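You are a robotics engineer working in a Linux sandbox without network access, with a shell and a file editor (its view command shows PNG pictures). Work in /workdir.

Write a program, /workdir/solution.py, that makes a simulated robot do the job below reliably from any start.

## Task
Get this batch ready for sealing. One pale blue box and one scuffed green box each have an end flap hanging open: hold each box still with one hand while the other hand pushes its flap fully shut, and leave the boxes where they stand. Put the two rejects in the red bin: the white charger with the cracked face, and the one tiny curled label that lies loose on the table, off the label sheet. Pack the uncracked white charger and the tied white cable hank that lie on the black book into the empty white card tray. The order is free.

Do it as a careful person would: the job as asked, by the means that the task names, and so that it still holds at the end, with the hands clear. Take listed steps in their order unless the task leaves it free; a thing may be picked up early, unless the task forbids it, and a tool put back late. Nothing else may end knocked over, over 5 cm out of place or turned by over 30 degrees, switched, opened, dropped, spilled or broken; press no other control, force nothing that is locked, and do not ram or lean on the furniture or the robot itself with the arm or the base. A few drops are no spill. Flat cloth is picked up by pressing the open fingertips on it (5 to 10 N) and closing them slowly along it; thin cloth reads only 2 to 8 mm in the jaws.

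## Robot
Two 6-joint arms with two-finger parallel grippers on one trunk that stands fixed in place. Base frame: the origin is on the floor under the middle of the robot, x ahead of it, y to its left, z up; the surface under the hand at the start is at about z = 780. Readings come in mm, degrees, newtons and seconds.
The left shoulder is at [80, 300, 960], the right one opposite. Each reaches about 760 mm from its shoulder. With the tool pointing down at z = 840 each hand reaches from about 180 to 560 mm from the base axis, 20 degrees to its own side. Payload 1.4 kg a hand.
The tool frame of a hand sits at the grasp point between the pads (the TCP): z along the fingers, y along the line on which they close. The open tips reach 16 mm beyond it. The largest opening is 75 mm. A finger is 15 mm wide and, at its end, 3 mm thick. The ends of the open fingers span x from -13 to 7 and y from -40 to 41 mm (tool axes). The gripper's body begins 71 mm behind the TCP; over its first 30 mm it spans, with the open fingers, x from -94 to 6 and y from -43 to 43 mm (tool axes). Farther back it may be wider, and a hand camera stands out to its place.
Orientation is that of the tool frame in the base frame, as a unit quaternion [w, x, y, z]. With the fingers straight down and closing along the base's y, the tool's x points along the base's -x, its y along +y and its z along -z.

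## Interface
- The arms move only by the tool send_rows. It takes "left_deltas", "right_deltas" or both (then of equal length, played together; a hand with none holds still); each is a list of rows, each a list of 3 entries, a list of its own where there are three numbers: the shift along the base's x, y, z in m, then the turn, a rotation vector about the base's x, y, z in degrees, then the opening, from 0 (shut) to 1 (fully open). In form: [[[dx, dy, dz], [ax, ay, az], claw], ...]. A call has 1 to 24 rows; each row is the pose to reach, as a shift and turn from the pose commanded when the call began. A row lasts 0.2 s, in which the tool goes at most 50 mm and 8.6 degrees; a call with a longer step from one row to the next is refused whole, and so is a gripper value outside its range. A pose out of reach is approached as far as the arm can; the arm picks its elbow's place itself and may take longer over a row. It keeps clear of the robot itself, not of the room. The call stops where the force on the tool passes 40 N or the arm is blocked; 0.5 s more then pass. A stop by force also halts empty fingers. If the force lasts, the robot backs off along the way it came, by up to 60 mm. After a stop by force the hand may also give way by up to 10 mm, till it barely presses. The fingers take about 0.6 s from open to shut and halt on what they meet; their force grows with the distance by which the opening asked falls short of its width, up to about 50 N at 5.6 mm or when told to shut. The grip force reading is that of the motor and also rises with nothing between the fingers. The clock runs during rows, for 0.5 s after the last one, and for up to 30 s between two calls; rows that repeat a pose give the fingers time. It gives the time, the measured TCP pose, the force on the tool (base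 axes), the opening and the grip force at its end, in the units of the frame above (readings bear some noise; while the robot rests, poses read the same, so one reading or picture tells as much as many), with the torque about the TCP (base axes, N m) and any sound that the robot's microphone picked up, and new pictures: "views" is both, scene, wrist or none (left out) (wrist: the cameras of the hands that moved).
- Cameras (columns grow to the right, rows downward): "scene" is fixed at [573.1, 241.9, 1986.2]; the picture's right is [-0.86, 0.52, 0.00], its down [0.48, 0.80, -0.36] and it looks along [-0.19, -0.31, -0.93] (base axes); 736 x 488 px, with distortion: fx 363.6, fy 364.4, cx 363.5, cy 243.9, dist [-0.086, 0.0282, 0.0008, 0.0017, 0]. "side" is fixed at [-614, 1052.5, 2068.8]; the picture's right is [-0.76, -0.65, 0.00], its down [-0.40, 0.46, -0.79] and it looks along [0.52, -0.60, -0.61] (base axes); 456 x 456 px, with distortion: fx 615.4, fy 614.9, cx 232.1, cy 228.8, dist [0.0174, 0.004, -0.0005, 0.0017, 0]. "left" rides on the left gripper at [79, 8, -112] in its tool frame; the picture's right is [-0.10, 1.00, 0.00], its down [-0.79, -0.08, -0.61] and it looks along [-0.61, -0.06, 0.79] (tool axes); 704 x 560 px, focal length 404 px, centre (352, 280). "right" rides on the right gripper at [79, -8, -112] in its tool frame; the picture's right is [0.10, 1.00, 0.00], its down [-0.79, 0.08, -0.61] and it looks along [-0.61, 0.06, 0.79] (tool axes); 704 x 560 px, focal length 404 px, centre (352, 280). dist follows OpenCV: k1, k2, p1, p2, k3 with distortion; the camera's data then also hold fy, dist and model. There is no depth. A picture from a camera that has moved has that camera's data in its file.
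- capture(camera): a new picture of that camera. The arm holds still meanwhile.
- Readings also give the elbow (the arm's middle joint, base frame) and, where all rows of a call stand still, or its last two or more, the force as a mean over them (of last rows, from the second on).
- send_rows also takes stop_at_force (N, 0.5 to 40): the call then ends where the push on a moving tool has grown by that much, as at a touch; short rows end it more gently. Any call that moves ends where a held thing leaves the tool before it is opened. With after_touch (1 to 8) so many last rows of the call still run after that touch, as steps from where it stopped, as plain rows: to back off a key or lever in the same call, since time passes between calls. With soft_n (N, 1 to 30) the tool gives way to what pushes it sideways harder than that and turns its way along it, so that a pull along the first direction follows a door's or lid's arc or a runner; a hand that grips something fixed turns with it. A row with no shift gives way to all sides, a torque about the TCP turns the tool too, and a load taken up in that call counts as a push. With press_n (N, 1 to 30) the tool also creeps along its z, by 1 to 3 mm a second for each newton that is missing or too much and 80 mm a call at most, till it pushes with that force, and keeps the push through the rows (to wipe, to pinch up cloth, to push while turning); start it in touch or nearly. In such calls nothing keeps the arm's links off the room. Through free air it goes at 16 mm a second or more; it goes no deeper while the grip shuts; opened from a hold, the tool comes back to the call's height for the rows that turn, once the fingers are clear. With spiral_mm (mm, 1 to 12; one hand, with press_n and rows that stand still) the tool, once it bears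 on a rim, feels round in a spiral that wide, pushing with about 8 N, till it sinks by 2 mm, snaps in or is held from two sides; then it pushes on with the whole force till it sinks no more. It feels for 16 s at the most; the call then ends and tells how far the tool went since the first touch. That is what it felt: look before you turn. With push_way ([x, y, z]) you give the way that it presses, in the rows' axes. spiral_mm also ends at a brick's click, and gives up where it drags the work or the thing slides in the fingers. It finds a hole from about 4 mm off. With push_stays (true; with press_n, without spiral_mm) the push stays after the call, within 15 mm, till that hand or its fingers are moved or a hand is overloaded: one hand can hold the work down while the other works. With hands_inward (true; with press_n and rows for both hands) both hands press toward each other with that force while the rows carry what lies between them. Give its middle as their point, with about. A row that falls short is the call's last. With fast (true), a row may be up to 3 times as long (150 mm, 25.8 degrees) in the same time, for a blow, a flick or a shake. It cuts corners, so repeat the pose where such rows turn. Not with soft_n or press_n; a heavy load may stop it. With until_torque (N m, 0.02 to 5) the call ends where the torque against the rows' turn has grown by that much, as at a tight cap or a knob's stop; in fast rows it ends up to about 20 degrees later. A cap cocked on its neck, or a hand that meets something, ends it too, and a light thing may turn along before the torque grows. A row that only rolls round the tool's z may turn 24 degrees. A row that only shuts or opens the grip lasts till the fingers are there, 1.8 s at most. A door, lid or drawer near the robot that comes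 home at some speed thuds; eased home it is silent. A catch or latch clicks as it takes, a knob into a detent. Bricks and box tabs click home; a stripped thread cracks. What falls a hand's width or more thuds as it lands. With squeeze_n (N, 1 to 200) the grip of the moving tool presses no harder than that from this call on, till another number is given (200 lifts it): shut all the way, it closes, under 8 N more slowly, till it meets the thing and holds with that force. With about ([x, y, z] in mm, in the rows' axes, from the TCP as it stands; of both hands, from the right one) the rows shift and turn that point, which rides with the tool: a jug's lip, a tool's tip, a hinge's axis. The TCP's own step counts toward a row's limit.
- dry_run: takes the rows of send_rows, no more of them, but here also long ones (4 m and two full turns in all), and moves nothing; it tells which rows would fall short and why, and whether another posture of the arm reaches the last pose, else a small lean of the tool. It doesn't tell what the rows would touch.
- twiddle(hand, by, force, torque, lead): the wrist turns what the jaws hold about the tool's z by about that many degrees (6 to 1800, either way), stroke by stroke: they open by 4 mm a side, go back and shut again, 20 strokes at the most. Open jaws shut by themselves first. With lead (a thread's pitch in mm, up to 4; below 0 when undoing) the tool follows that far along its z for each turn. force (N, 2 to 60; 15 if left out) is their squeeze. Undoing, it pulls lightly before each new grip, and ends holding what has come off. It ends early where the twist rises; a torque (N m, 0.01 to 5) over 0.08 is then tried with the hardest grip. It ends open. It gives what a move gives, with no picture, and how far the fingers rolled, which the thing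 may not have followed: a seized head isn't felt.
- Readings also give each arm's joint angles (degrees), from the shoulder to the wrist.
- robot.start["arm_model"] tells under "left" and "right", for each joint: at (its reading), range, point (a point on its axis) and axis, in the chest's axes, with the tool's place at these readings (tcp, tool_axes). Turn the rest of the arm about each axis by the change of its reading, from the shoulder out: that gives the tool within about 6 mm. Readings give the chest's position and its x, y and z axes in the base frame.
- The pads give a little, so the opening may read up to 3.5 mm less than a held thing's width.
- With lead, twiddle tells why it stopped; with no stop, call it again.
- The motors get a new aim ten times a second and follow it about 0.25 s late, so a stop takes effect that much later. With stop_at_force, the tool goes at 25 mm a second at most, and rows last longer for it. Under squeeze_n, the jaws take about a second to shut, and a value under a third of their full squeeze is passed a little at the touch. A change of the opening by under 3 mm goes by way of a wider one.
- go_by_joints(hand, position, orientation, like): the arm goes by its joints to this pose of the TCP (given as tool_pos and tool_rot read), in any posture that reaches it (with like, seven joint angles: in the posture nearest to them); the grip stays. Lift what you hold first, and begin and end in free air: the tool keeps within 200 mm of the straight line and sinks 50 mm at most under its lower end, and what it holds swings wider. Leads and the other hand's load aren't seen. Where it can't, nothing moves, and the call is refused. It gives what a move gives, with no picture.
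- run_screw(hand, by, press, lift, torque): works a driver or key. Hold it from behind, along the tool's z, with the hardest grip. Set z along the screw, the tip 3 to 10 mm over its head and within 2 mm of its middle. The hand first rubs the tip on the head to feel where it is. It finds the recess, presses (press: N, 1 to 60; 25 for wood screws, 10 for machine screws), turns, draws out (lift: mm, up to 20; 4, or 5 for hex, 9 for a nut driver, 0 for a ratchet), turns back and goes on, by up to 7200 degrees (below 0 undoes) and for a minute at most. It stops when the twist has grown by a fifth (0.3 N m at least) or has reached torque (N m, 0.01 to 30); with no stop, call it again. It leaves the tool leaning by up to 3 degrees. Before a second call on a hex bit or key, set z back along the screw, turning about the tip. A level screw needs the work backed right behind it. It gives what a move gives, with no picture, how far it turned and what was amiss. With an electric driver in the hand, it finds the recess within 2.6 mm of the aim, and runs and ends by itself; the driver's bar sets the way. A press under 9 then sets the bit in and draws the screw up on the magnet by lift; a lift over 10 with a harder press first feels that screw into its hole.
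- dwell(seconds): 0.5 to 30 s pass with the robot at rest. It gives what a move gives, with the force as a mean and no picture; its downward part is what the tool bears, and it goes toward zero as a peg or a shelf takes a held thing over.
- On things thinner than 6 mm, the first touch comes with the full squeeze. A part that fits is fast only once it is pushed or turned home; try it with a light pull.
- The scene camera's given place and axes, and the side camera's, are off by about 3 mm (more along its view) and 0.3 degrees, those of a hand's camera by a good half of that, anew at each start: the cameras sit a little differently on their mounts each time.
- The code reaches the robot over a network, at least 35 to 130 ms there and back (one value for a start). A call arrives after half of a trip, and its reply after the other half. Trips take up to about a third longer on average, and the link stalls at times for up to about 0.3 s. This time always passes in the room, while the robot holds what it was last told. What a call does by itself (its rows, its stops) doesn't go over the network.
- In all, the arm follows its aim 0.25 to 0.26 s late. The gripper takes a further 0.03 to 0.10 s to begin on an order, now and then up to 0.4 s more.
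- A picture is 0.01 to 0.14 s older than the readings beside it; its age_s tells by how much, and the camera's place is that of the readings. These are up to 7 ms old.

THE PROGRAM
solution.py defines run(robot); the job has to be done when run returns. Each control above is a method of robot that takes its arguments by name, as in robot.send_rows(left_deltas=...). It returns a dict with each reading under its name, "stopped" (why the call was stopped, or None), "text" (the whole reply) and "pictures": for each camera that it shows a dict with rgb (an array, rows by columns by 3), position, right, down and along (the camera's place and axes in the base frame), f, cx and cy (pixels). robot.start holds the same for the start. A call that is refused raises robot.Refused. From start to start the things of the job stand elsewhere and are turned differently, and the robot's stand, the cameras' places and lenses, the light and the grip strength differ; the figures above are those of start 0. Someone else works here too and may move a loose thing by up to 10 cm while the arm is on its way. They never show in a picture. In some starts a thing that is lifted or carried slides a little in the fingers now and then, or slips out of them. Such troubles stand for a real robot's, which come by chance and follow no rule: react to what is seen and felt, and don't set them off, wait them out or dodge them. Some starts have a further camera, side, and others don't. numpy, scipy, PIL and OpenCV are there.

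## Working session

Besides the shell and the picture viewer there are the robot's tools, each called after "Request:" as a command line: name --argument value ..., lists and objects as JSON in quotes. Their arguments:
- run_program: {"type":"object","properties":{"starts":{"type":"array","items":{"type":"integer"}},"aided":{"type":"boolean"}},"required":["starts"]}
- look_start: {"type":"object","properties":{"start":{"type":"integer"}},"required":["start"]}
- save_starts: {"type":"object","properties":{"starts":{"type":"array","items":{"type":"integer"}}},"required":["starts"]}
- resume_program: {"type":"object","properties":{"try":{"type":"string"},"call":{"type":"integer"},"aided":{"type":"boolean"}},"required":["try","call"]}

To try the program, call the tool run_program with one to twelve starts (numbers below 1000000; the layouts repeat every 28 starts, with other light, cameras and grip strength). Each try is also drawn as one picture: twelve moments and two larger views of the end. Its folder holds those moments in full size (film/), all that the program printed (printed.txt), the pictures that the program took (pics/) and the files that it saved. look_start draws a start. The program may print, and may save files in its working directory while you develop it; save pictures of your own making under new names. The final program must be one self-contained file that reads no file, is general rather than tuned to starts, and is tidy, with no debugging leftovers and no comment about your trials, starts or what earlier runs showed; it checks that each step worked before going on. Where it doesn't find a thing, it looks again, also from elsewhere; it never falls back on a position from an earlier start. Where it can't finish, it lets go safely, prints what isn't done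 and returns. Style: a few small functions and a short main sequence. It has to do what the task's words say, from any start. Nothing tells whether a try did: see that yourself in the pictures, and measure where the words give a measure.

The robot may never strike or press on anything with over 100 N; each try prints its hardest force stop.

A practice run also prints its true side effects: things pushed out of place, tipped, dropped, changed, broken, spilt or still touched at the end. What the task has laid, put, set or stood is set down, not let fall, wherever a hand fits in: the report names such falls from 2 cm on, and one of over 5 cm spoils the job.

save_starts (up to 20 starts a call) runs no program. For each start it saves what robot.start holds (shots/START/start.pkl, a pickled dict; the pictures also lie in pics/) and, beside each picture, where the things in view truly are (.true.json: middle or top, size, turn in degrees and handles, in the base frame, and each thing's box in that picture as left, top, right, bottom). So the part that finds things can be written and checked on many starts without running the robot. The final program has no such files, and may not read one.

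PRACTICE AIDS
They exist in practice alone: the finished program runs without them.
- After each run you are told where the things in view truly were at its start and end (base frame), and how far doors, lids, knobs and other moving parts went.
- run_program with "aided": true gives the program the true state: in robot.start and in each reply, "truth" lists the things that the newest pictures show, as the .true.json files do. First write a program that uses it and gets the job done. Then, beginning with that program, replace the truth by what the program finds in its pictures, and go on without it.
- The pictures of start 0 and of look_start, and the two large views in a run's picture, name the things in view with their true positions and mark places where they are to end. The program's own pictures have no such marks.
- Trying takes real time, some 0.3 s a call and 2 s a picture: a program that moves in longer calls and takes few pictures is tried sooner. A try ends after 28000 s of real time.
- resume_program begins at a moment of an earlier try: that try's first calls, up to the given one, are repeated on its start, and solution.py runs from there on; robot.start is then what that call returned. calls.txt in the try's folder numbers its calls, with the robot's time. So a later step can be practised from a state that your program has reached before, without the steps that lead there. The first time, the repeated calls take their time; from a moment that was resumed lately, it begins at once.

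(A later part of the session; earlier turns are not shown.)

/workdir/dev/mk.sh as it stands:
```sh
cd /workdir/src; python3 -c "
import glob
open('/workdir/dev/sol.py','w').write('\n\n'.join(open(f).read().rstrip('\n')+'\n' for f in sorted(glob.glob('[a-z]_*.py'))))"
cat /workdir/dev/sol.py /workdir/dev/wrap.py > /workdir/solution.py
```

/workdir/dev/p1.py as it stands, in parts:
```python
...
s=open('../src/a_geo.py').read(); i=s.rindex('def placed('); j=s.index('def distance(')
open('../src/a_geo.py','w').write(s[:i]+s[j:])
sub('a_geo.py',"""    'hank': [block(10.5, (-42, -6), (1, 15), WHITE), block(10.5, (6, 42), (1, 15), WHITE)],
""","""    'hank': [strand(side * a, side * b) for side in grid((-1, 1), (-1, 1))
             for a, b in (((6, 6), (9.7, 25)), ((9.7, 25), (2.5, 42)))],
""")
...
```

```bash
cd /workdir/dev; cat > vb.py <<'EOF'
import sys,glob,cv2,numpy as np
rows=[]
for d in sorted(glob.glob('/workdir/runs/%s_*'%sys.argv[1])):
    print(d[-9:],repr(open(d+'/printed.txt').read()[:300]))
    ims=[]
    for f in sorted(glob.glob(d+'/pics/*_right.png')):
        im=cv2.imread(f); x=im.astype(float)+10; red=(np.log(x[:400,:,2]/x[:400,:,1])>.55)
        if red.mean()>.22 and int(f[-13:-10])>55:
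            im=(255*(im/255)**.7).astype(np.uint8)[0:400,102:602]; im=cv2.resize(im,(320,256),interpolation=cv2.INTER_AREA)
            cv2.putText(im,d[-4:]+':'+f[-13:-10],(3,15),0,.5,(0,255,255),1); ims.append(im)
    ims=ims[-6:]; ims+=[np.zeros((256,320,3),np.uint8)]*(6-len(ims)); rows.append(np.hstack(ims))
cv2.imwrite('/workdir/m.png',np.vstack(rows))
EOF
python3 vb.py 077
```

```text
start2002 ''
start2028 ''
start2032 ''
start2035 ''
start2036 ''
```

View /workdir/m.png

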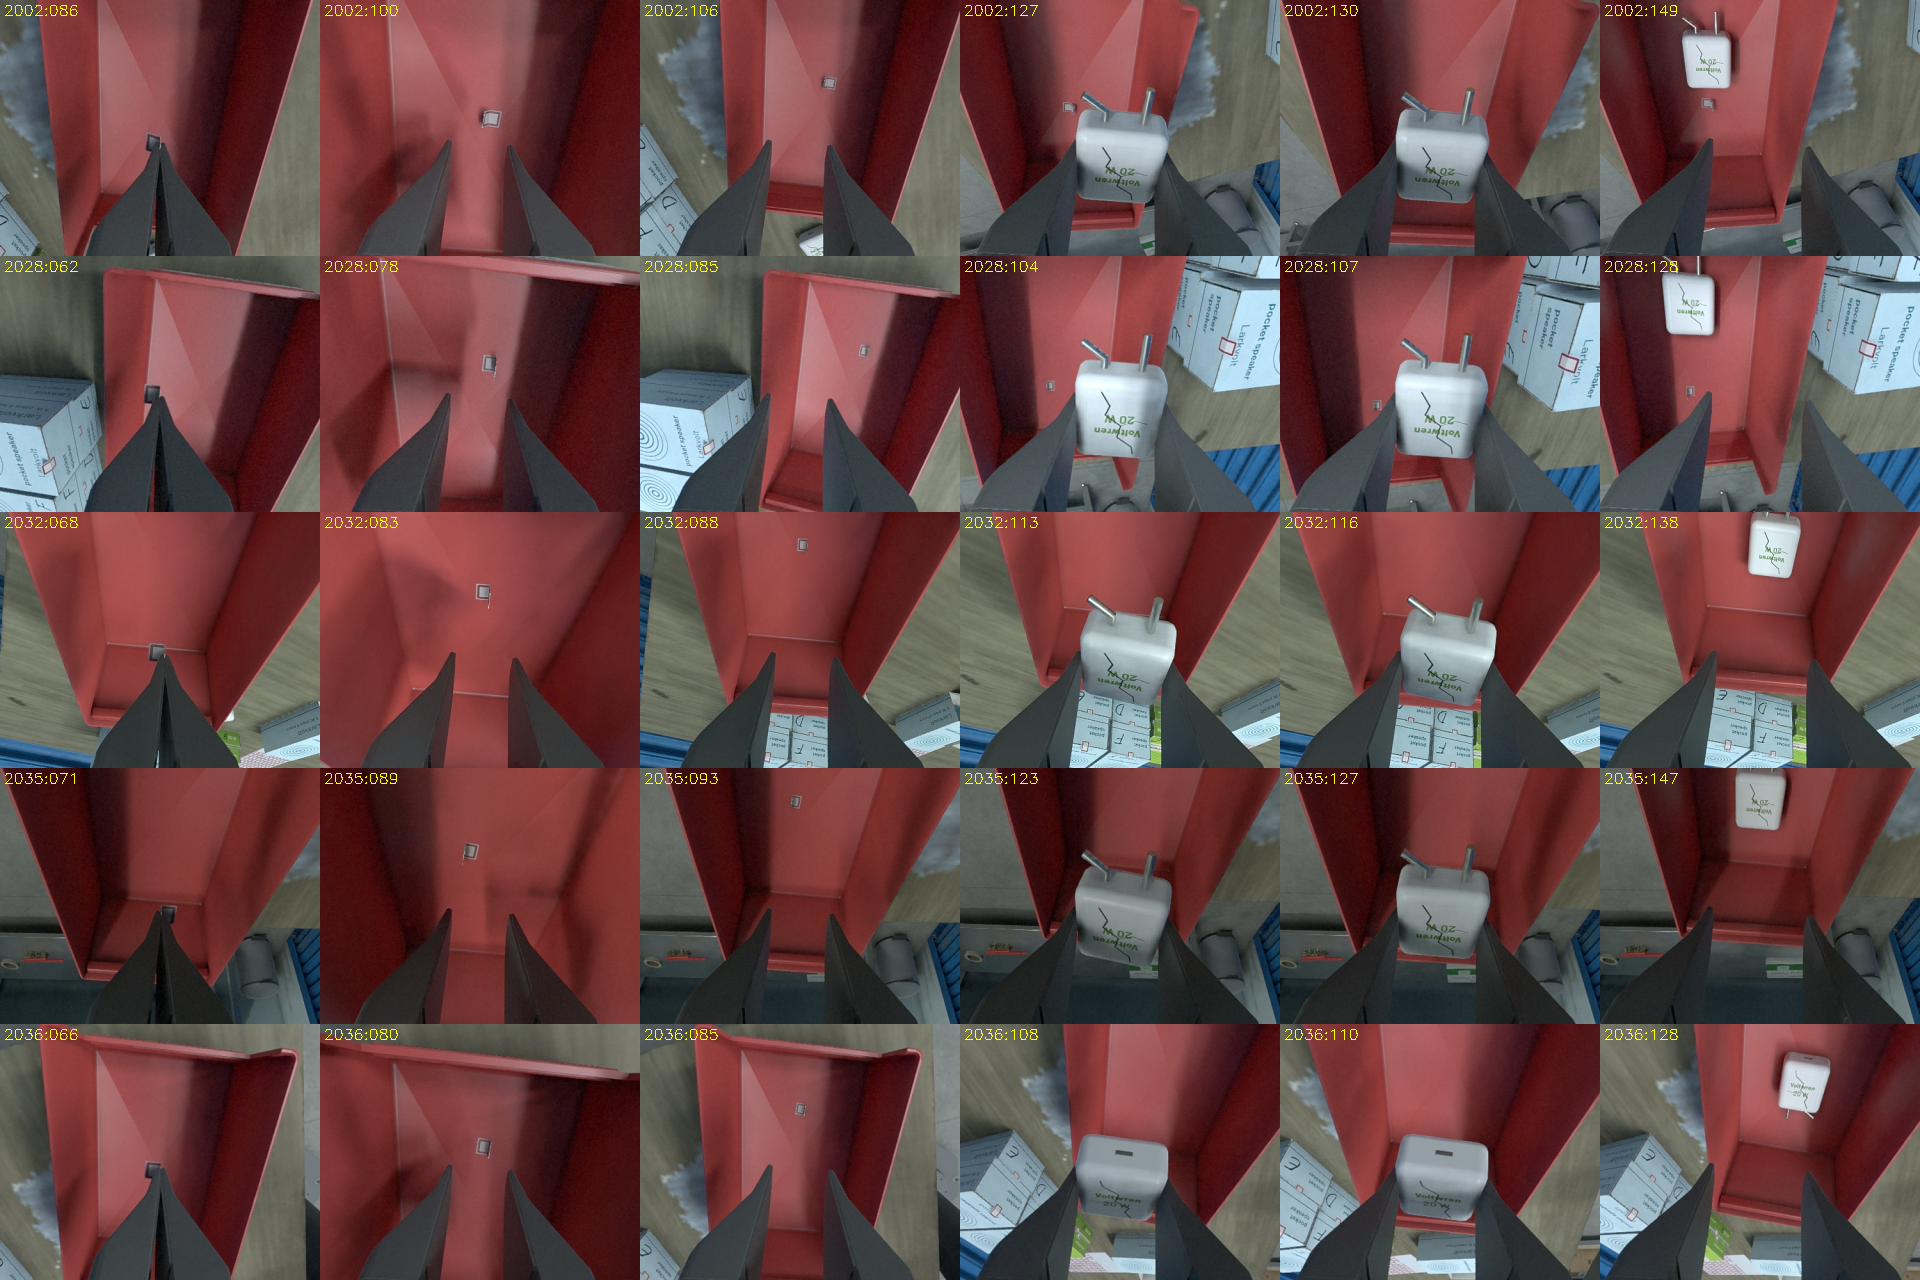

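Request:
run_program --starts '[2037,2019,2022,2039,2043]'

```text
start 2037: the program ran to its end; ended at 520 s after 257 calls; force stops 0; side effects: none; picture: runs/078_start2037/film.png
truly, at the start (base frame, mm): unsealed speaker box middle [520.0, -60.0, 811.0], turned -90.0 degrees; flap of the unsealed speaker box middle [429.0, -60.0, 801.0], turned to 51.4 degrees (shut 0.0, open 70.0); scuffed charger box middle [370.0, 110.0, 799.0], turned 0.0 degrees; flap of the scuffed charger box middle [370.0, 22.0, 802.0], turned to 47.6 degrees (shut 0.0, open 70.0); cracked wall charger middle [552.0, -185.0, 793.0], turned 135.0 degrees; reject bin top [493.0, -507.0, 784.0], turned -99.0 degrees; curled stray label middle [430.0, -200.0, 780.0], turned -90.0 degrees; wall charger middle [538.0, 496.0, 806.0], turned 14.0 degrees; card tray inside top [528.0, 227.0, 782.0], turned 70.0 degrees; tied cable hank middle [525.0, 360.0, 801.0], turned 15.0 degrees; rear flap of the scuffed charger box middle [370.0, 184.0, 796.0], turned to 0.0 degrees (shut 0.0, open 70.0); card tray middle [528.0, 227.0, 793.0], turned 70.0 degrees; tally book middle [500.0, 420.0, 786.0], turned 0.0 degrees; reject bin middle [493.0, -507.0, 842.0], turned -99.0 degrees; seal end of the sealed speaker box marked f middle [661.0, -282.0, 903.0], turned to 90.0 degrees (shut 0.0, open 90.0); flap of the sealed speaker box marked d middle [659.0, -280.0, 812.0], turned to 0.0 degrees (shut 0.0, open 70.0)
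truly, at the end (base frame, mm): unsealed speaker box middle [522.0, -60.0, 811.0], turned -90.0 degrees; flap of the unsealed speaker box middle [456.0, -60.0, 812.0], turned to -0.0 degrees (shut 0.0, open 70.0); scuffed charger box middle [370.0, 110.0, 799.0], turned 0.0 degrees; flap of the scuffed charger box middle [370.0, 36.0, 796.0], turned to 0.0 degrees (shut 0.0, open 70.0); cracked wall charger middle [523.0, -513.0, 797.0], turned 80.0 degrees; reject bin top [493.0, -507.0, 784.0], turned -99.0 degrees; wall charger middle [503.0, 227.0, 797.0], turned -19.0 degrees; card tray inside top [528.0, 227.0, 782.0], turned 70.0 degrees; tied cable hank middle [558.0, 218.0, 791.0], turned -19.0 degrees; reject bin middle [493.0, -507.0, 842.0], turned -99.0 degrees
truly, parts that move: flap of the unsealed speaker box turns from 0 (shut) to 70 (open) degrees: 51.4 at the start, -0 to 51.6 on the way, -0 at the end; flap of the scuffed charger box turns from 0 (shut) to 70 (open) degrees: 47.6 at the start, -0 to 47.8 on the way, 0 at the end; rear flap of the scuffed charger box turns from 0 (shut) to 70 (open) degrees: 0 at the start, 0 to 0 on the way, 0 at the end; seal end of the sealed speaker box marked f turns from 0 (shut) to 90 (open) degrees: 90 at the start, 90 to 90 on the way, 90 at the end; flap of the sealed speaker box marked d turns from 0 (shut) to 70 (open) degrees: 0 at the start, 0 to 0 on the way, 0 at the end; flap of the sealed charger box marked c turns from 0 (shut) to 70 (open) degrees: 0 at the start, 0 to 0 on the way, 0 at the end; flap of the sealed charger box marked b turns from 0 (shut) to 70 (open) degrees: 0 at the start, 0 to 0 on the way, 0 at the end; end of the label in the first column of the first  turns from 0 (shut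) to 90 (open) degrees: -0 at the start, -0 to -0 on the way, -0 at the end

start 2019: the program ran to its end; ended at 707 s after 380 calls; force stops 1, the hardest at 40 N; side effects: none; picture: runs/078_start2019/film.png
truly, at the start (base frame, mm): unsealed speaker box middle [520.0, -110.0, 811.0], turned -90.0 degrees; flap of the unsealed speaker box middle [429.0, -110.0, 801.0], turned to 51.4 degrees (shut 0.0, open 70.0); scuffed charger box middle [370.0, 60.0, 799.0], turned 0.0 degrees; flap of the scuffed charger box middle [370.0, -28.0, 802.0], turned to 47.6 degrees (shut 0.0, open 70.0); cracked wall charger middle [476.0, -237.0, 793.0], turned -85.0 degrees; curled stray label middle [430.0, -250.0, 780.0], turned -90.0 degrees; wall charger middle [523.0, 441.0, 806.0], turned 44.0 degrees; card tray inside top [523.0, 125.0, 782.0], turned -86.0 degrees; tied cable hank middle [494.0, 355.0, 801.0], turned 115.0 degrees; tally book middle [500.0, 370.0, 786.0], turned 0.0 degrees; rear flap of the scuffed charger box middle [370.0, 134.0, 796.0], turned to 0.0 degrees (shut 0.0, open 70.0); reject bin middle [447.0, -506.0, 842.0], turned -114.0 degrees; card tray middle [523.0, 125.0, 793.0], turned -86.0 degrees; pocket speaker middle [526.0, -110.0, 805.0], turned -90.0 degrees; flap of the sealed speaker box marked f middle [658.0, -331.0, 874.0], turned to -0.0 degrees (shut 0.0, open 70.0); flap of the sealed charger box marked c middle [652.0, -221.0, 832.0], turned to 0.0 degrees (shut 0.0, open 70.0)
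truly, at the end (base frame, mm): unsealed speaker box middle [520.0, -109.0, 811.0], turned -90.0 degrees; flap of the unsealed speaker box middle [455.0, -109.0, 812.0], turned to -0.0 degrees (shut 0.0, open 70.0); scuffed charger box middle [370.0, 60.0, 799.0], turned 0.0 degrees; flap of the scuffed charger box middle [370.0, -14.0, 796.0], turned to 0.0 degrees (shut 0.0, open 70.0); cracked wall charger middle [458.0, -513.0, 797.0], turned -115.0 degrees; reject bin top [447.0, -506.0, 784.0], turned -114.0 degrees; wall charger middle [535.0, 113.0, 797.0], turned 4.0 degrees; card tray inside top [519.0, 120.0, 782.0], turned -86.0 degrees; tied cable hank middle [485.0, 117.0, 791.0], turned 5.0 degrees; reject bin middle [447.0, -506.0, 842.0], turned -114.0 degrees
truly, parts that move: flap of the unsealed speaker box turns from 0 (shut) to 70 (open) degrees: 51.4 at the start, -0 to 51.6 on the way, -0 at the end; flap of the scuffed charger box turns from 0 (shut) to 70 (open) degrees: 47.6 at the start, -0 to 47.8 on the way, 0 at the end; rear flap of the scuffed charger box turns from 0 (shut) to 70 (open) degrees: 0 at the start, 0 to 0 on the way, 0 at the end; flap of the sealed speaker box marked f turns from 0 (shut) to 70 (open) degrees: -0 at the start, -0 to -0 on the way, -0 at the end; flap of the sealed charger box marked c turns from 0 (shut) to 70 (open) degrees: 0 at the start, 0 to 0 on the way, 0 at the end; flap of the loosely sealed speaker box turns from 0 (shut) to 70 (open) degrees: -0 at the start, -0 to -0 on the way, -0 at the end; flap of the sealed speaker box marked d turns from 0 (shut) to 70 (open) degrees: 0 at the start, 0 to 0 on the way, 0 at the end; end of the label in the second column of the secon turns from 0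 (shut) to 90 (open) degrees: 0 at the start, 0 to 0 on the way, 0 at the end

start 2022: the program ran to its end; ended at 561 s after 272 calls; force stops 0; side effects: none; picture: runs/078_start2022/film.png
truly, at the start (base frame, mm): unsealed speaker box middle [520.0, -210.0, 811.0], turned -90.0 degrees; flap of the unsealed speaker box middle [429.0, -210.0, 801.0], turned to 51.4 degrees (shut 0.0, open 70.0); scuffed charger box middle [370.0, -40.0, 799.0], turned 0.0 degrees; flap of the scuffed charger box middle [370.0, -128.0, 802.0], turned to 47.6 degrees (shut 0.0, open 70.0); cracked wall charger middle [566.0, -425.0, 793.0], turned 71.0 degrees; reject bin top [493.0, -651.0, 784.0], turned 144.0 degrees; curled stray label middle [430.0, -350.0, 780.0], turned -90.0 degrees; wall charger middle [506.0, 311.0, 806.0], turned -82.0 degrees; card tray inside top [540.0, -40.0, 782.0], turned -112.0 degrees; tied cable hank middle [508.0, 219.0, 801.0], turned -169.0 degrees; tally book middle [500.0, 270.0, 786.0], turned 0.0 degrees; pocket speaker middle [526.0, -210.0, 805.0], turned -90.0 degrees; flap of the sealed charger box marked c middle [652.0, -321.0, 832.0], turned to 0.0 degrees (shut 0.0, open 70.0); flap of the sealed charger box marked b middle [648.0, -319.0, 799.0], turned to 0.0 degrees (shut 0.0, open 70.0); rear flap of the scuffed charger box middle [370.0, 34.0, 796.0], turned to 0.0 degrees (shut 0.0, open 70.0); seal label middle [657.0, -432.0, 899.0], turned 94.0 degrees
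truly, at the end (base frame, mm): unsealed speaker box middle [521.0, -210.0, 811.0], turned -90.0 degrees; flap of the unsealed speaker box middle [455.0, -209.0, 812.0], turned to -0.0 degrees (shut 0.0, open 70.0); scuffed charger box middle [370.0, -40.0, 799.0], turned 0.0 degrees; flap of the scuffed charger box middle [370.0, -114.0, 796.0], turned to 0.0 degrees (shut 0.0, open 70.0); cracked wall charger middle [527.0, -650.0, 801.0], turned -19.0 degrees; reject bin top [493.0, -651.0, 784.0], turned 144.0 degrees; wall charger middle [533.0, -11.0, 797.0], turned -116.0 degrees; card tray inside top [540.0, -42.0, 782.0], turned -112.0 degrees; tied cable hank middle [526.0, -69.0, 791.0], turned -110.0 degrees; reject bin middle [493.0, -651.0, 842.0], turned 144.0 degrees
truly, parts that move: flap of the unsealed speaker box turns from 0 (shut) to 70 (open) degrees: 51.4 at the start, -0 to 51.6 on the way, -0 at the end; flap of the scuffed charger box turns from 0 (shut) to 70 (open) degrees: 47.6 at the start, -0 to 47.9 on the way, 0 at the end; flap of the sealed charger box marked c turns from 0 (shut) to 70 (open) degrees: 0 at the start, 0 to 0 on the way, 0 at the end; flap of the sealed charger box marked b turns from 0 (shut) to 70 (open) degrees: 0 at the start, 0 to 0 on the way, 0 at the end; rear flap of the scuffed charger box turns from 0 (shut) to 70 (open) degrees: 0 at the start, 0 to 0 on the way, 0 at the end; flap of the sealed speaker box marked f turns from 0 (shut) to 70 (open) degrees: -0 at the start, -0 to -0 on the way, -0 at the end; seal end of the sealed speaker box marked f turns from 0 (shut) to 90 (open) degrees: 90 at the start, 90 to 90 on the way, 90 at the end; end of the label in the fourth column of the first turns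 from 0 (shut) to 90 (open) degrees: -0 at the start, -0 to -0 on the way, -0 at the end

start 2039: the program ran to its end; ended at 549 s after 244 calls; force stops 0; side effects: none; picture: runs/078_start2039/film.png
truly, at the start (base frame, mm): unsealed speaker box middle [470.0, -160.0, 811.0], turned -90.0 degrees; flap of the unsealed speaker box middle [379.0, -160.0, 801.0], turned to 51.4 degrees (shut 0.0, open 70.0); scuffed charger box middle [320.0, 10.0, 799.0], turned 0.0 degrees; flap of the scuffed charger box middle [320.0, -78.0, 802.0], turned to 47.6 degrees (shut 0.0, open 70.0); cracked wall charger middle [501.0, -250.0, 793.0], turned 113.0 degrees; curled stray label middle [380.0, -300.0, 780.0], turned -90.0 degrees; wall charger middle [411.0, 390.0, 806.0], turned 176.0 degrees; card tray inside top [483.0, 27.0, 782.0], turned -103.0 degrees; tied cable hank middle [470.0, 336.0, 801.0], turned -6.0 degrees; curled stray label end middle [374.0, -300.0, 784.0], turned to -64.0 degrees (shut 0.0, open 90.0); tally book middle [450.0, 320.0, 786.0], turned 0.0 degrees; pocket speaker middle [476.0, -160.0, 805.0], turned -90.0 degrees; flap of the sealed charger box marked c middle [602.0, -271.0, 832.0], turned to 0.0 degrees (shut 0.0, open 70.0); seal label middle [598.0, -258.0, 820.0], turned -83.0 degrees; flap of the sealed charger box marked b middle [598.0, -269.0, 799.0], turned to 0.0 degrees (shut 0.0, open 70.0); flap of the sealed speaker box marked f middle [608.0, -381.0, 874.0], turned to -0.0 degrees (shut 0.0, open 70.0)
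truly, at the end (base frame, mm): unsealed speaker box middle [471.0, -160.0, 811.0], turned -90.0 degrees; flap of the unsealed speaker box middle [405.0, -160.0, 812.0], turned to -0.0 degrees (shut 0.0, open 70.0); scuffed charger box middle [320.0, 10.0, 799.0], turned 0.0 degrees; flap of the scuffed charger box middle [320.0, -64.0, 796.0], turned to 0.0 degrees (shut 0.0, open 70.0); cracked wall charger middle [298.0, -482.0, 799.0], turned 0.0 degrees; reject bin top [297.0, -525.0, 784.0], turned 0.0 degrees; wall charger middle [464.0, 40.0, 797.0], turned 166.0 degrees; card tray inside top [483.0, 27.0, 782.0], turned -103.0 degrees; tied cable hank middle [517.0, 19.0, 791.0], turned 167.0 degrees; reject bin middle [297.0, -525.0, 842.0], turned 0.0 degrees
truly, parts that move: flap of the unsealed speaker box turns from 0 (shut) to 70 (open) degrees: 51.4 at the start, -0 to 51.5 on the way, -0 at the end; flap of the scuffed charger box turns from 0 (shut) to 70 (open) degrees: 47.6 at the start, -0 to 47.8 on the way, 0 at the end; curled stray label end turns from 0 (shut) to 90 (open) degrees: -64 at the start, -130 to -64 on the way, -130 at the end; flap of the sealed charger box marked c turns from 0 (shut) to 70 (open) degrees: 0 at the start, 0 to 0 on the way, 0 at the end; flap of the sealed charger box marked b turns from 0 (shut) to 70 (open) degrees: 0 at the start, 0 to 0 on the way, 0 at the end; flap of the sealed speaker box marked f turns from 0 (shut) to 70 (open) degrees: -0 at the start, -0 to -0 on the way, -0 at the end; flap of the sealed speaker box marked d turns from 0 (shut) to 70 (open) degrees: 0 at the start, 0 to 0 on the way, 0 at the end; rear flap of the scuffed charger box turns from 0 (shut) to 70 (open) degrees: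 0 at the start, 0 to 0 on the way, 0 at the end

start 2043: the program ran to its end; ended at 547 s after 268 calls; force stops 0; side effects: none; picture: runs/078_start2043/film.png
truly, at the start (base frame, mm): unsealed speaker box middle [570.0, -110.0, 811.0], turned -90.0 degrees; flap of the unsealed speaker box middle [479.0, -110.0, 801.0], turned to 51.4 degrees (shut 0.0, open 70.0); scuffed charger box middle [420.0, 60.0, 799.0], turned 0.0 degrees; flap of the scuffed charger box middle [420.0, -28.0, 802.0], turned to 47.6 degrees (shut 0.0, open 70.0); cracked wall charger middle [569.0, -225.0, 793.0], turned 140.0 degrees; reject bin top [489.0, -418.0, 784.0], turned 88.0 degrees; curled stray label middle [480.0, -250.0, 780.0], turned -90.0 degrees; wall charger middle [565.0, 430.0, 806.0], turned 79.0 degrees; card tray inside top [574.0, 115.0, 782.0], turned -14.0 degrees; tied cable hank middle [517.0, 324.0, 801.0], turned 176.0 degrees; rear flap of the scuffed charger box middle [420.0, 134.0, 796.0], turned to 0.0 degrees (shut 0.0, open 70.0); tally book middle [550.0, 370.0, 786.0], turned 0.0 degrees; curled stray label end middle [474.0, -250.0, 784.0], turned to -64.0 degrees (shut 0.0, open 90.0); reject bin middle [489.0, -418.0, 842.0], turned 88.0 degrees; card tray middle [420.0, 60.0, 796.0], turned 0.0 degrees; card tray middle [574.0, 115.0, 793.0], turned -14.0 degrees
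truly, at the end (base frame, mm): unsealed speaker box middle [575.0, -110.0, 811.0], turned -90.0 degrees; flap of the unsealed speaker box middle [510.0, -110.0, 812.0], turned to -0.0 degrees (shut 0.0, open 70.0); scuffed charger box middle [420.0, 60.0, 799.0], turned 0.0 degrees; flap of the scuffed charger box middle [420.0, -14.0, 796.0], turned to 0.0 degrees (shut 0.0, open 70.0); cracked wall charger middle [503.0, -425.0, 797.0], turned 98.0 degrees; reject bin top [489.0, -418.0, 784.0], turned 88.0 degrees; wall charger middle [587.0, 133.0, 797.0], turned 83.0 degrees; card tray inside top [575.0, 115.0, 782.0], turned -14.0 degrees; tied cable hank middle [567.0, 81.0, 791.0], turned -110.0 degrees; reject bin middle [489.0, -418.0, 842.0], turned 88.0 degrees
truly, parts that move: flap of the unsealed speaker box turns from 0 (shut) to 70 (open) degrees: 51.4 at the start, -0 to 51.7 on the way, -0 at the end; flap of the scuffed charger box turns from 0 (shut) to 70 (open) degrees: 47.6 at the start, -0 to 47.9 on the way, 0 at the end; rear flap of the scuffed charger box turns from 0 (shut) to 70 (open) degrees: 0 at the start, 0 to 0 on the way, 0 at the end; curled stray label end turns from 0 (shut) to 90 (open) degrees: -64 at the start, -94.1 to -64 on the way, -72.7 at the end; flap of the sealed speaker box marked f turns from 0 (shut) to 70 (open) degrees: -0 at the start, -0 to -0 on the way, -0 at the end; flap of the sealed charger box marked c turns from 0 (shut) to 70 (open) degrees: 0 at the start, 0 to 0 on the way, 0 at the end; flap of the loosely sealed speaker box turns from 0 (shut) to 70 (open) degrees: -0 at the start, -0 to -0 on the way, -0 at the end; end of the label in the first column of the first  turns from 0 (shut) to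 90 (open) degrees: -0 at the start, -0 to -0 on the way, -0 at the end
```

```bash
cd /workdir/dev; python3 vb.py 078; head -c 600 ../runs/078_start2019/calls.txt; grep -n -i "stop\|force" ../runs/078_start2019/calls.txt | grep -v stop_at_force | head; ls ../runs/078_start2019/pics | grep png | tr '\n' ' '
```

```text
start2019 ''
start2022 ''
start2037 ''
start2039 ''
start2043 ''
1 2.0 s send_rows
2 4.0 s send_rows
3 8.0 s send_rows
4 12.0 s send_rows
5 12.1 s capture
6 26.2 s send_rows
7 27.0 s send_rows
8 27.0 s capture
9 30.3 s send_rows
10 30.4 s capture
11 33.2 s send_rows
12 34.0 s send_rows
13 34.1 s capture
14 37.1 s send_rows
15 37.9 s send_rows
16 38.0 s capture
17 54.1 s send_rows
18 57.7 s send_rows
19 63.2 s send_rows
20 64.8 s send_rows
21 64.8 s capture
22 67.7 s send_rows
23 68.5 s send_rows
24 68.6 s capture
25 71.8 s send_rows
26 71.9 s capture
27 76.0 s send_rows
28 76.0 s capture
29 84.0 s send_rows
30 84.1 s capture
31 88.6 s send_rows
32 89.4 s se000_left.png 000_right.png 000_scene.png 000_side.png 006_scene.png 010_left.png 012_left.png 016_left.png 019_left.png 026_right.png 030_right.png 032_right.png 035_right.png 038_scene.png 042_right.png 045_right.png 048_right.png 059_right.png 062_right.png 065_right.png 078_right.png 082_right.png 086_right.png 088_right.png 099_right.png 102_right.png 105_right.png 122_right.png 125_left.png 127_left.png 139_left.png 142_left.png 146_left.png 165_left.png 169_left.png 171_left.png 191_left.png 195_left.png 200_left.png 220_left.png 224_left.png 227_left.png 245_left.png 266_left.png 270_left.png 279_left.png 282_left.png 285_left.png 300_left.png 310_left.png 314_right.png 317_right.png 322_left.png 334_left.png 347_right.png 350_left.png 352_left.png 355_right.png 370_right.png 376_left.png 379_left.png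 393_left.png 397_left.png 399_left.png 415_left.png 
```

View /workdir/m.png

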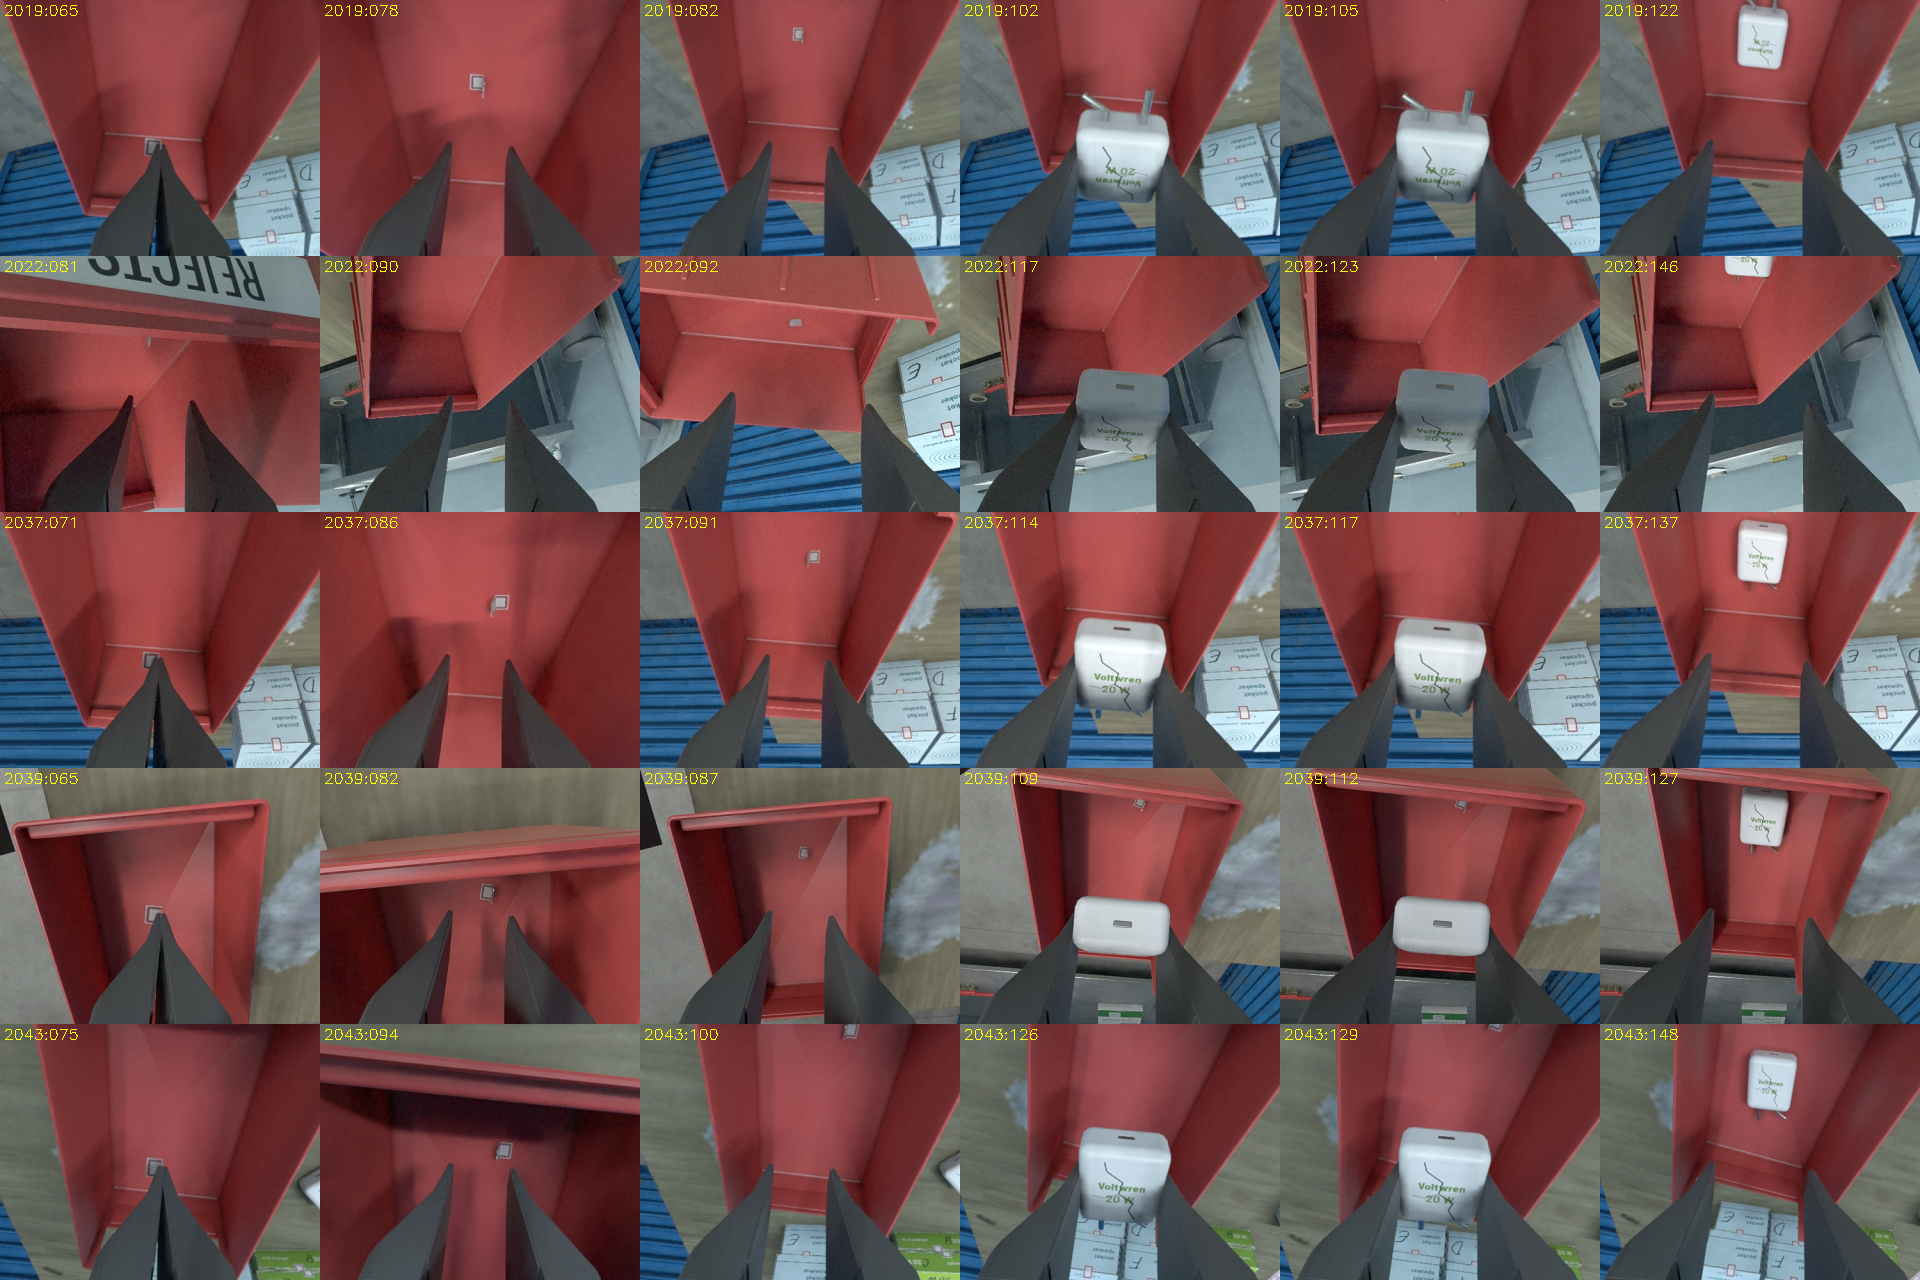

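```bash
cd /workdir/dev; cat > ml.py <<'EOF'
import sys,cv2,numpy as np
run,cam=sys.argv[1:3]; ims=[]
for n in sys.argv[3].split(','):
    im=cv2.imread('/workdir/runs/%s/pics/%03d_%s.png'%(run,int(n),cam)); im=cv2.resize((255*(im/255)**.75).astype(np.uint8)[:440],(400,250),interpolation=cv2.INTER_AREA)
    cv2.putText(im,n,(3,15),0,.5,(0,255,255),1); ims.append(im)
ims+=[0*ims[0]]*(-len(ims)%4); cv2.imwrite('/workdir/m.png',np.vstack([np.hstack(ims[i:i+4]) for i in range(0,len(ims),4)]))
EOF
python3 ml.py 078_start2019 left 125,127,139,142,146,165,169,171,191,195,200,220,224,227,245,266,270,279,282,285,300; ls ../runs/078_start2019
```

```text
calls.txt
film
film.png
pics
printed.txt
solution.py
```

View /workdir/m.png

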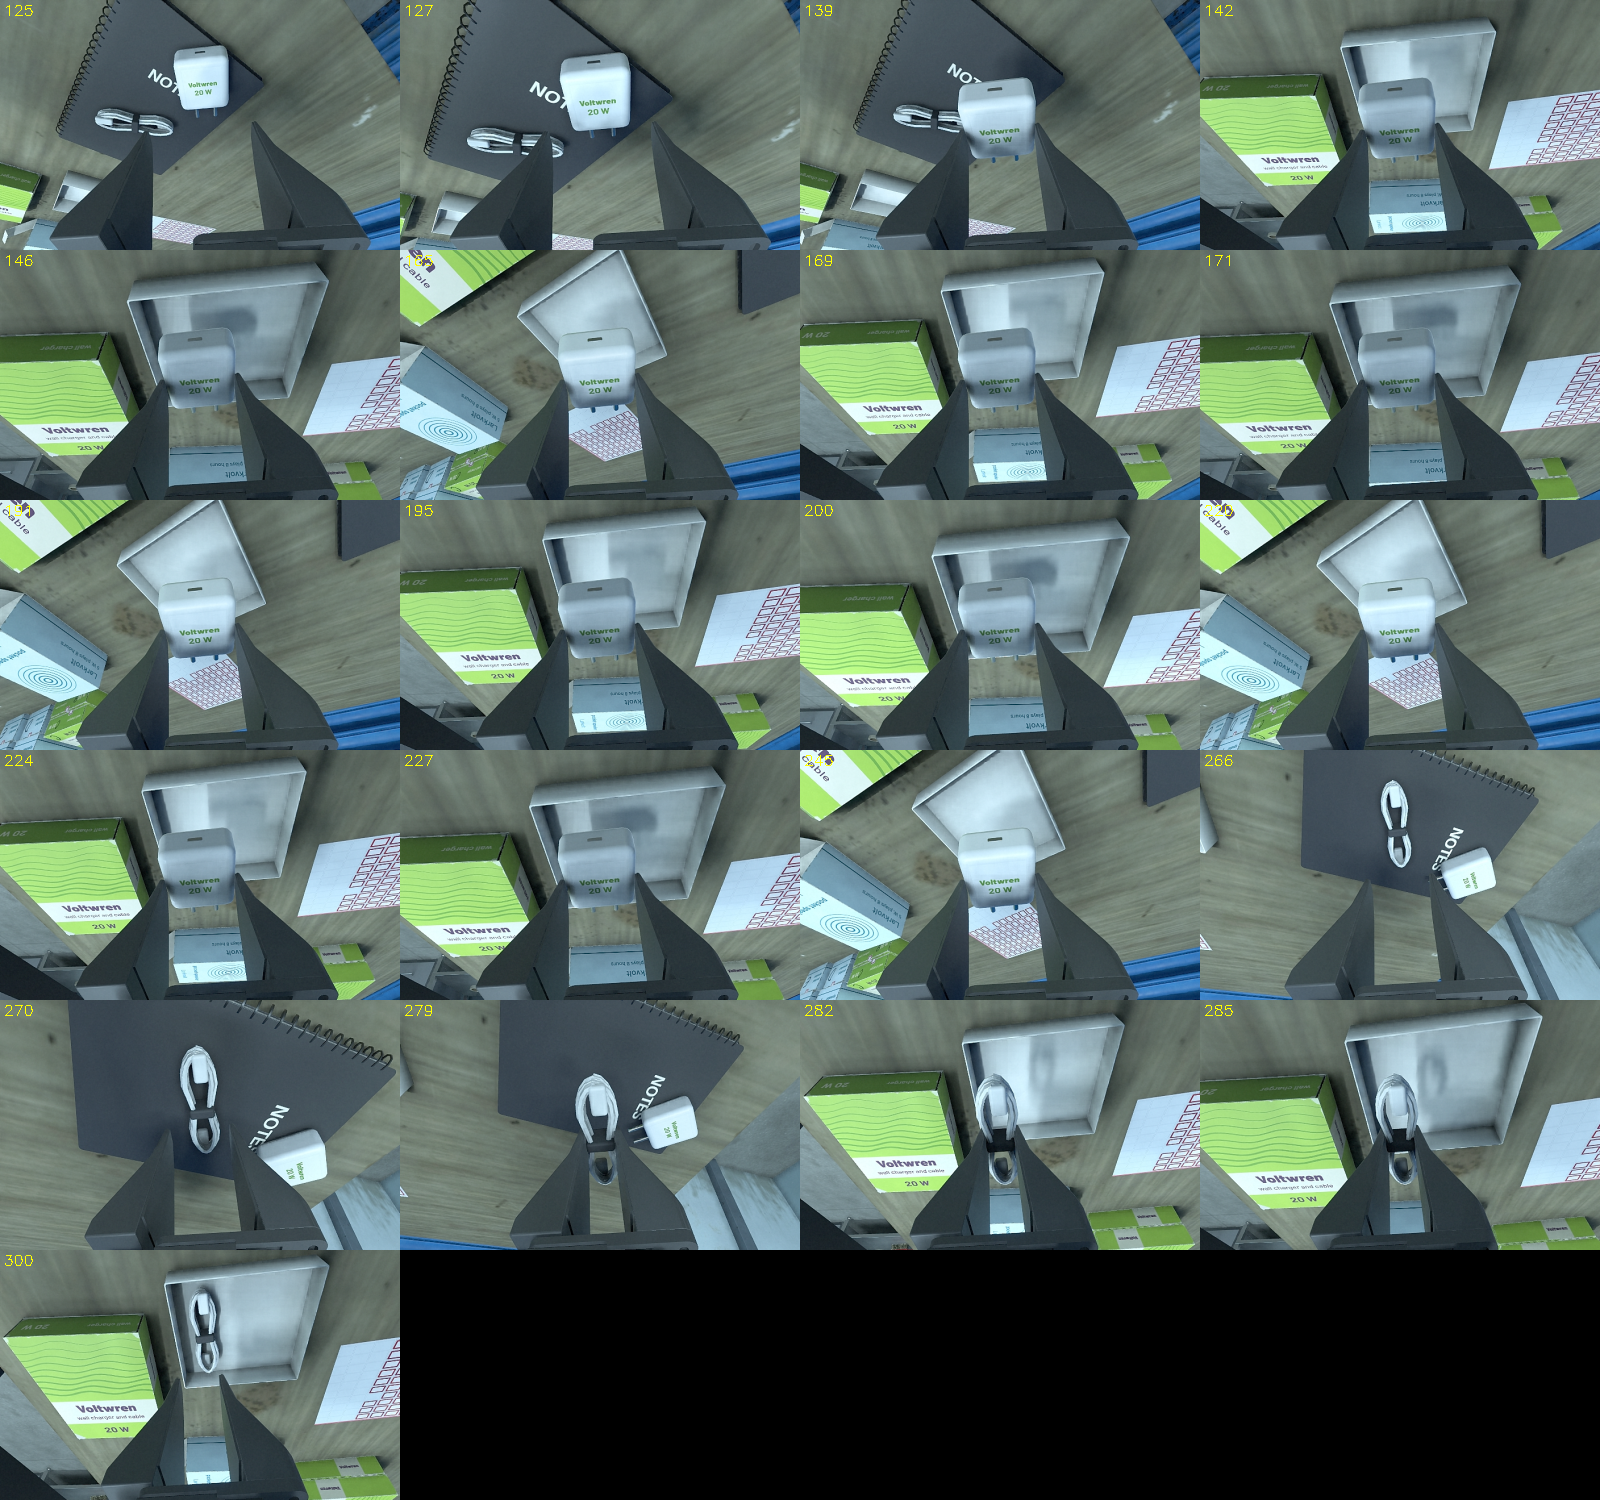

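```bash
cd /workdir/dev; cp ../solution.py ../final_v10.py; sh mk.sh; cmp sol.py ../final_v10.py; echo "ONLY=['charger']" >> ../solution.py
```

```text
(no output)
```

Request:
run_program --starts '[2019]' --aided true

```text
start 2019: the program ran to its end; ended at 146 s after 73 calls; force stops 0; side effects: none; picture: runs/079_start2019/film.png
truly, at the start (base frame, mm): unsealed speaker box middle [520.0, -110.0, 811.0], turned -90.0 degrees; flap of the unsealed speaker box middle [429.0, -110.0, 801.0], turned to 51.4 degrees (shut 0.0, open 70.0); scuffed charger box middle [370.0, 60.0, 799.0], turned 0.0 degrees; flap of the scuffed charger box middle [370.0, -28.0, 802.0], turned to 47.6 degrees (shut 0.0, open 70.0); cracked wall charger middle [476.0, -237.0, 793.0], turned -85.0 degrees; curled stray label middle [430.0, -250.0, 780.0], turned -90.0 degrees; wall charger middle [523.0, 441.0, 806.0], turned 44.0 degrees; card tray inside top [523.0, 125.0, 782.0], turned -86.0 degrees; tied cable hank middle [494.0, 355.0, 801.0], turned 115.0 degrees; tally book middle [500.0, 370.0, 786.0], turned 0.0 degrees; rear flap of the scuffed charger box middle [370.0, 134.0, 796.0], turned to 0.0 degrees (shut 0.0, open 70.0); reject bin middle [447.0, -506.0, 842.0], turned -114.0 degrees; card tray middle [523.0, 125.0, 793.0], turned -86.0 degrees; pocket speaker middle [526.0, -110.0, 805.0], turned -90.0 degrees; flap of the sealed speaker box marked f middle [658.0, -331.0, 874.0], turned to -0.0 degrees (shut 0.0, open 70.0); flap of the sealed charger box marked c middle [652.0, -221.0, 832.0], turned to 0.0 degrees (shut 0.0, open 70.0)
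truly, at the end (base frame, mm): unsealed speaker box middle [520.0, -110.0, 811.0], turned -90.0 degrees; flap of the unsealed speaker box middle [429.0, -110.0, 801.0], turned to 51.4 degrees (shut 0.0, open 70.0); scuffed charger box middle [370.0, 60.0, 799.0], turned 0.0 degrees; flap of the scuffed charger box middle [370.0, -28.0, 802.0], turned to 47.6 degrees (shut 0.0, open 70.0); cracked wall charger middle [476.0, -237.0, 793.0], turned -85.0 degrees; reject bin top [447.0, -506.0, 784.0], turned -114.0 degrees; wall charger middle [501.0, 115.0, 797.0], turned 5.0 degrees; card tray inside top [524.0, 125.0, 782.0], turned -86.0 degrees; tied cable hank middle [494.0, 355.0, 801.0], turned 115.0 degrees; reject bin middle [447.0, -506.0, 842.0], turned -114.0 degrees
truly, parts that move: flap of the unsealed speaker box turns from 0 (shut) to 70 (open) degrees: 51.4 at the start, 51.4 to 51.4 on the way, 51.4 at the end; flap of the scuffed charger box turns from 0 (shut) to 70 (open) degrees: 47.6 at the start, 47.6 to 47.6 on the way, 47.6 at the end; rear flap of the scuffed charger box turns from 0 (shut) to 70 (open) degrees: 0 at the start, 0 to 0 on the way, 0 at the end; flap of the sealed speaker box marked f turns from 0 (shut) to 70 (open) degrees: -0 at the start, -0 to -0 on the way, -0 at the end; flap of the sealed charger box marked c turns from 0 (shut) to 70 (open) degrees: 0 at the start, 0 to 0 on the way, 0 at the end; flap of the loosely sealed speaker box turns from 0 (shut) to 70 (open) degrees: -0 at the start, -0 to -0 on the way, -0 at the end; flap of the sealed speaker box marked d turns from 0 (shut) to 70 (open) degrees: 0 at the start, 0 to 0 on the way, 0 at the end; end of the label in the second column of the secon turns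 from 0 (shut) to 90 (open) degrees: 0 at the start, 0 to 0 on the way, 0 at the end
```

```bash
cd /workdir; awk '/> set_down left/{c=1} c' runs/079_start2019/log.txt | head -36 | cut -c1-170; sed -n 126,156p runs/078_start2019/calls.txt | tr '\n' ';'; ls runs/078_start2019/film; cp final_v10.py solution.py
```

```text
> set_down left tray @47
  plan_set_down left tray [506.7 124.7 801.1] head -86 tilt 15 lean 0 w 53 cost -10 slack 18 3.6s
    48 111.6 l 12 [504.7 152.6 896.1] err [2.5 3.1 7.9] 0.7 F [ 4.1 -0.9 -0.2] w 45.2  
    49 112.4 l 1 [504.7 152.6 896.1] err [1.1 2.  2.8] 0.3 F [4.6 0.  0.1] w 45.2  
  best 50 tray [525.6 120.1 -85.3] 0.50 d [-2.3 -3.3  0.5] 0.0s
  best 50 tray [525.7 120.3 -85.3] 0.52 d [-2.2 -3.   0.5] 0.8s
  =in_place True
  look 50 left True 0.99/71 jump [1.1 0.4 0.2] 0.3
    51 114.9 l 2 [505.1 138.  861.5] err [ 1.3 -1.6  7. ] 1.5 F [-0.4  1.5  0.7] w 45.2  
    52 115.7 l 1 [505.1 138.  861.5] err [-0.9 -0.4 -1.9] 0.1 F [-2.9  2.1  0.6] w 45.2  
  best 53 tray [526.9 121.7 -85.2] 0.49 d [-0.3 -0.6  0.8] 0.0s
  best 53 tray [526.9 121.7 -85.2] 0.49 d [-0.3 -0.6  0.8] 0.8s
  =in_place True
  look 53 left True 0.97/67 jump [0.4 0.1 0.3] 0.1
    54 118.0 l 1 [505.8 123.7 849.5] err [-2.8  2.9 -0.1] 0.8 F [-8.4  4.1 -0.8] w 45.2 G 
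    55 118.8 l 1 [505.8 123.7 849.3] err [ 1.3 -0.3 -0.6] 0.1 F [-4.3  2.6 -0.9] w 45.2 G 
    56 121.0 l 1 [505.8 123.7 816.1] err [ 3.7 -2.5  3.1] 0.7 F [-0.1  0.4  1.6] w 45.2 G 
    57 122.0 l 1 [505.8 123.7 816.1] err [ 0.5  0.  -0.9] 0.1 F [ 2.3 -0.1 -0.1] w 45.2 G 
    58 123.4 l 1 [505.8 123.7 801.1] err [-0.4 -0.2  8.3] 0.1 F [ 2.3 -0.2  4.1] w 45.2 G 
    59 124.3 l 1 [505.4 123.5 801.4] err [ 0.3 -0.1  7.3] 0.4 F [3.  0.5 7.1] w 45.2 G 
    60 125.3 l 1 [505.7 123.4 801.1] err [0.5 0.2 7.1] 0.2 F [ 4.3 -1.  10.9] w 45.2 G 
    61 126.3 l 1 [506.2 123.6 801.1] err [ 0.5 -0.2  6.7] 0.3 F [ 4.5 -0.7 13.4] w 45.2 G 
  =lower 6.66142800584646
    62 127.6 l 1 [506.7 123.4 807.8] err [-1.3 -1.  -8.1] 0.5 F [-1.6  0.1  8.7] w 53.2 G 
    63 128.8 l 1 [505.8 123.7 816.1] err [ -1.4  -0.3 -15.7] 0.1 F [-7.9  3.8  2.6] w 53.2  
    64 129.6 l 1 [505.8 123.7 816.1] err [-1.1  1.6 -6.1] 0.6 F [-2.3 -0.4  0.3] w 53.2  
    65 130.3 l 1 [505.8 123.7 816.1] err [-1.4 -0.1 -4.5] 0.7 F [-3.3  0.6 -1.5] w 53.2  
    66 131.9 l 1 [505.8 123.7 849.5] err [-1.4  0.4 -9.3] 1.0 F [ 5.2 -1.  -1.3] w 53.2  
    67 132.7 l 1 [505.8 123.7 849.5] err [1.3 0.1 1.3] 0.5 F [ 3.  -1.3 -1.4] w 53.2  
    68 134.7 l 1 [504.  151.6 896.1] err [-0.7 -2.  -0.6] 0.6 F [ 0.2  0.  -1.2] w 53.2  
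  look 69 left True 0.94/83 jump [-1.2 -1.  -0.5] 0.1
  =lies_there True
    71 142.1 l 30 [108.  550.6 978.5] err [4.2 3.8 7.6] 1.5 F [1.5 2.3 0.8] w 53.2  
    72 142.9 l 1 [108.  550.6 978.5] err [-2.6 -1.4  0.8] 0.6 F [ 1.4 -1.8 -0.9] w 53.2  
    73 146.3 r 14 [ 104.4 -577.8  977.9] err [1.4 0.5 2.8] 0.9 F [ 1.2 -3.6  1.5] w 75.0  
END calls 73 clock 146.3 cpu 34
126 261.4 s send_rows;127 262.4 s send_rows;128 263.4 s send_rows;129 264.4 s send_rows;130 265.3 s send_rows;131 266.9 s send_rows;132 267.9 s send_rows;133 268.9 s send_rows;134 270.3 s send_rows;135 271.3 s send_rows;136 272.3 s send_rows;137 273.2 s send_rows;138 274.6 s send_rows;139 276.2 s send_rows;140 279.4 s send_rows;141 279.5 s capture;142 287.1 s send_rows;143 288.0 s send_rows;144 288.1 s capture;145 290.4 s send_rows;146 290.5 s capture;147 293.1 s send_rows;148 293.8 s send_rows;149 294.6 s send_rows;150 296.4 s send_rows;151 297.4 s send_rows;152 298.4 s send_rows;153 299.4 s send_rows;154 300.3 s send_rows;155 301.9 s send_rows;156 302.9 s send_rows;00_0s.png
01_33s.png
02_76s.png
03_109s.png
04_150s.png
05_187s.png
06_223s.png
07_287s.png
08_359s.png
09_442s.png
10_555s.png
11_707s.png
```

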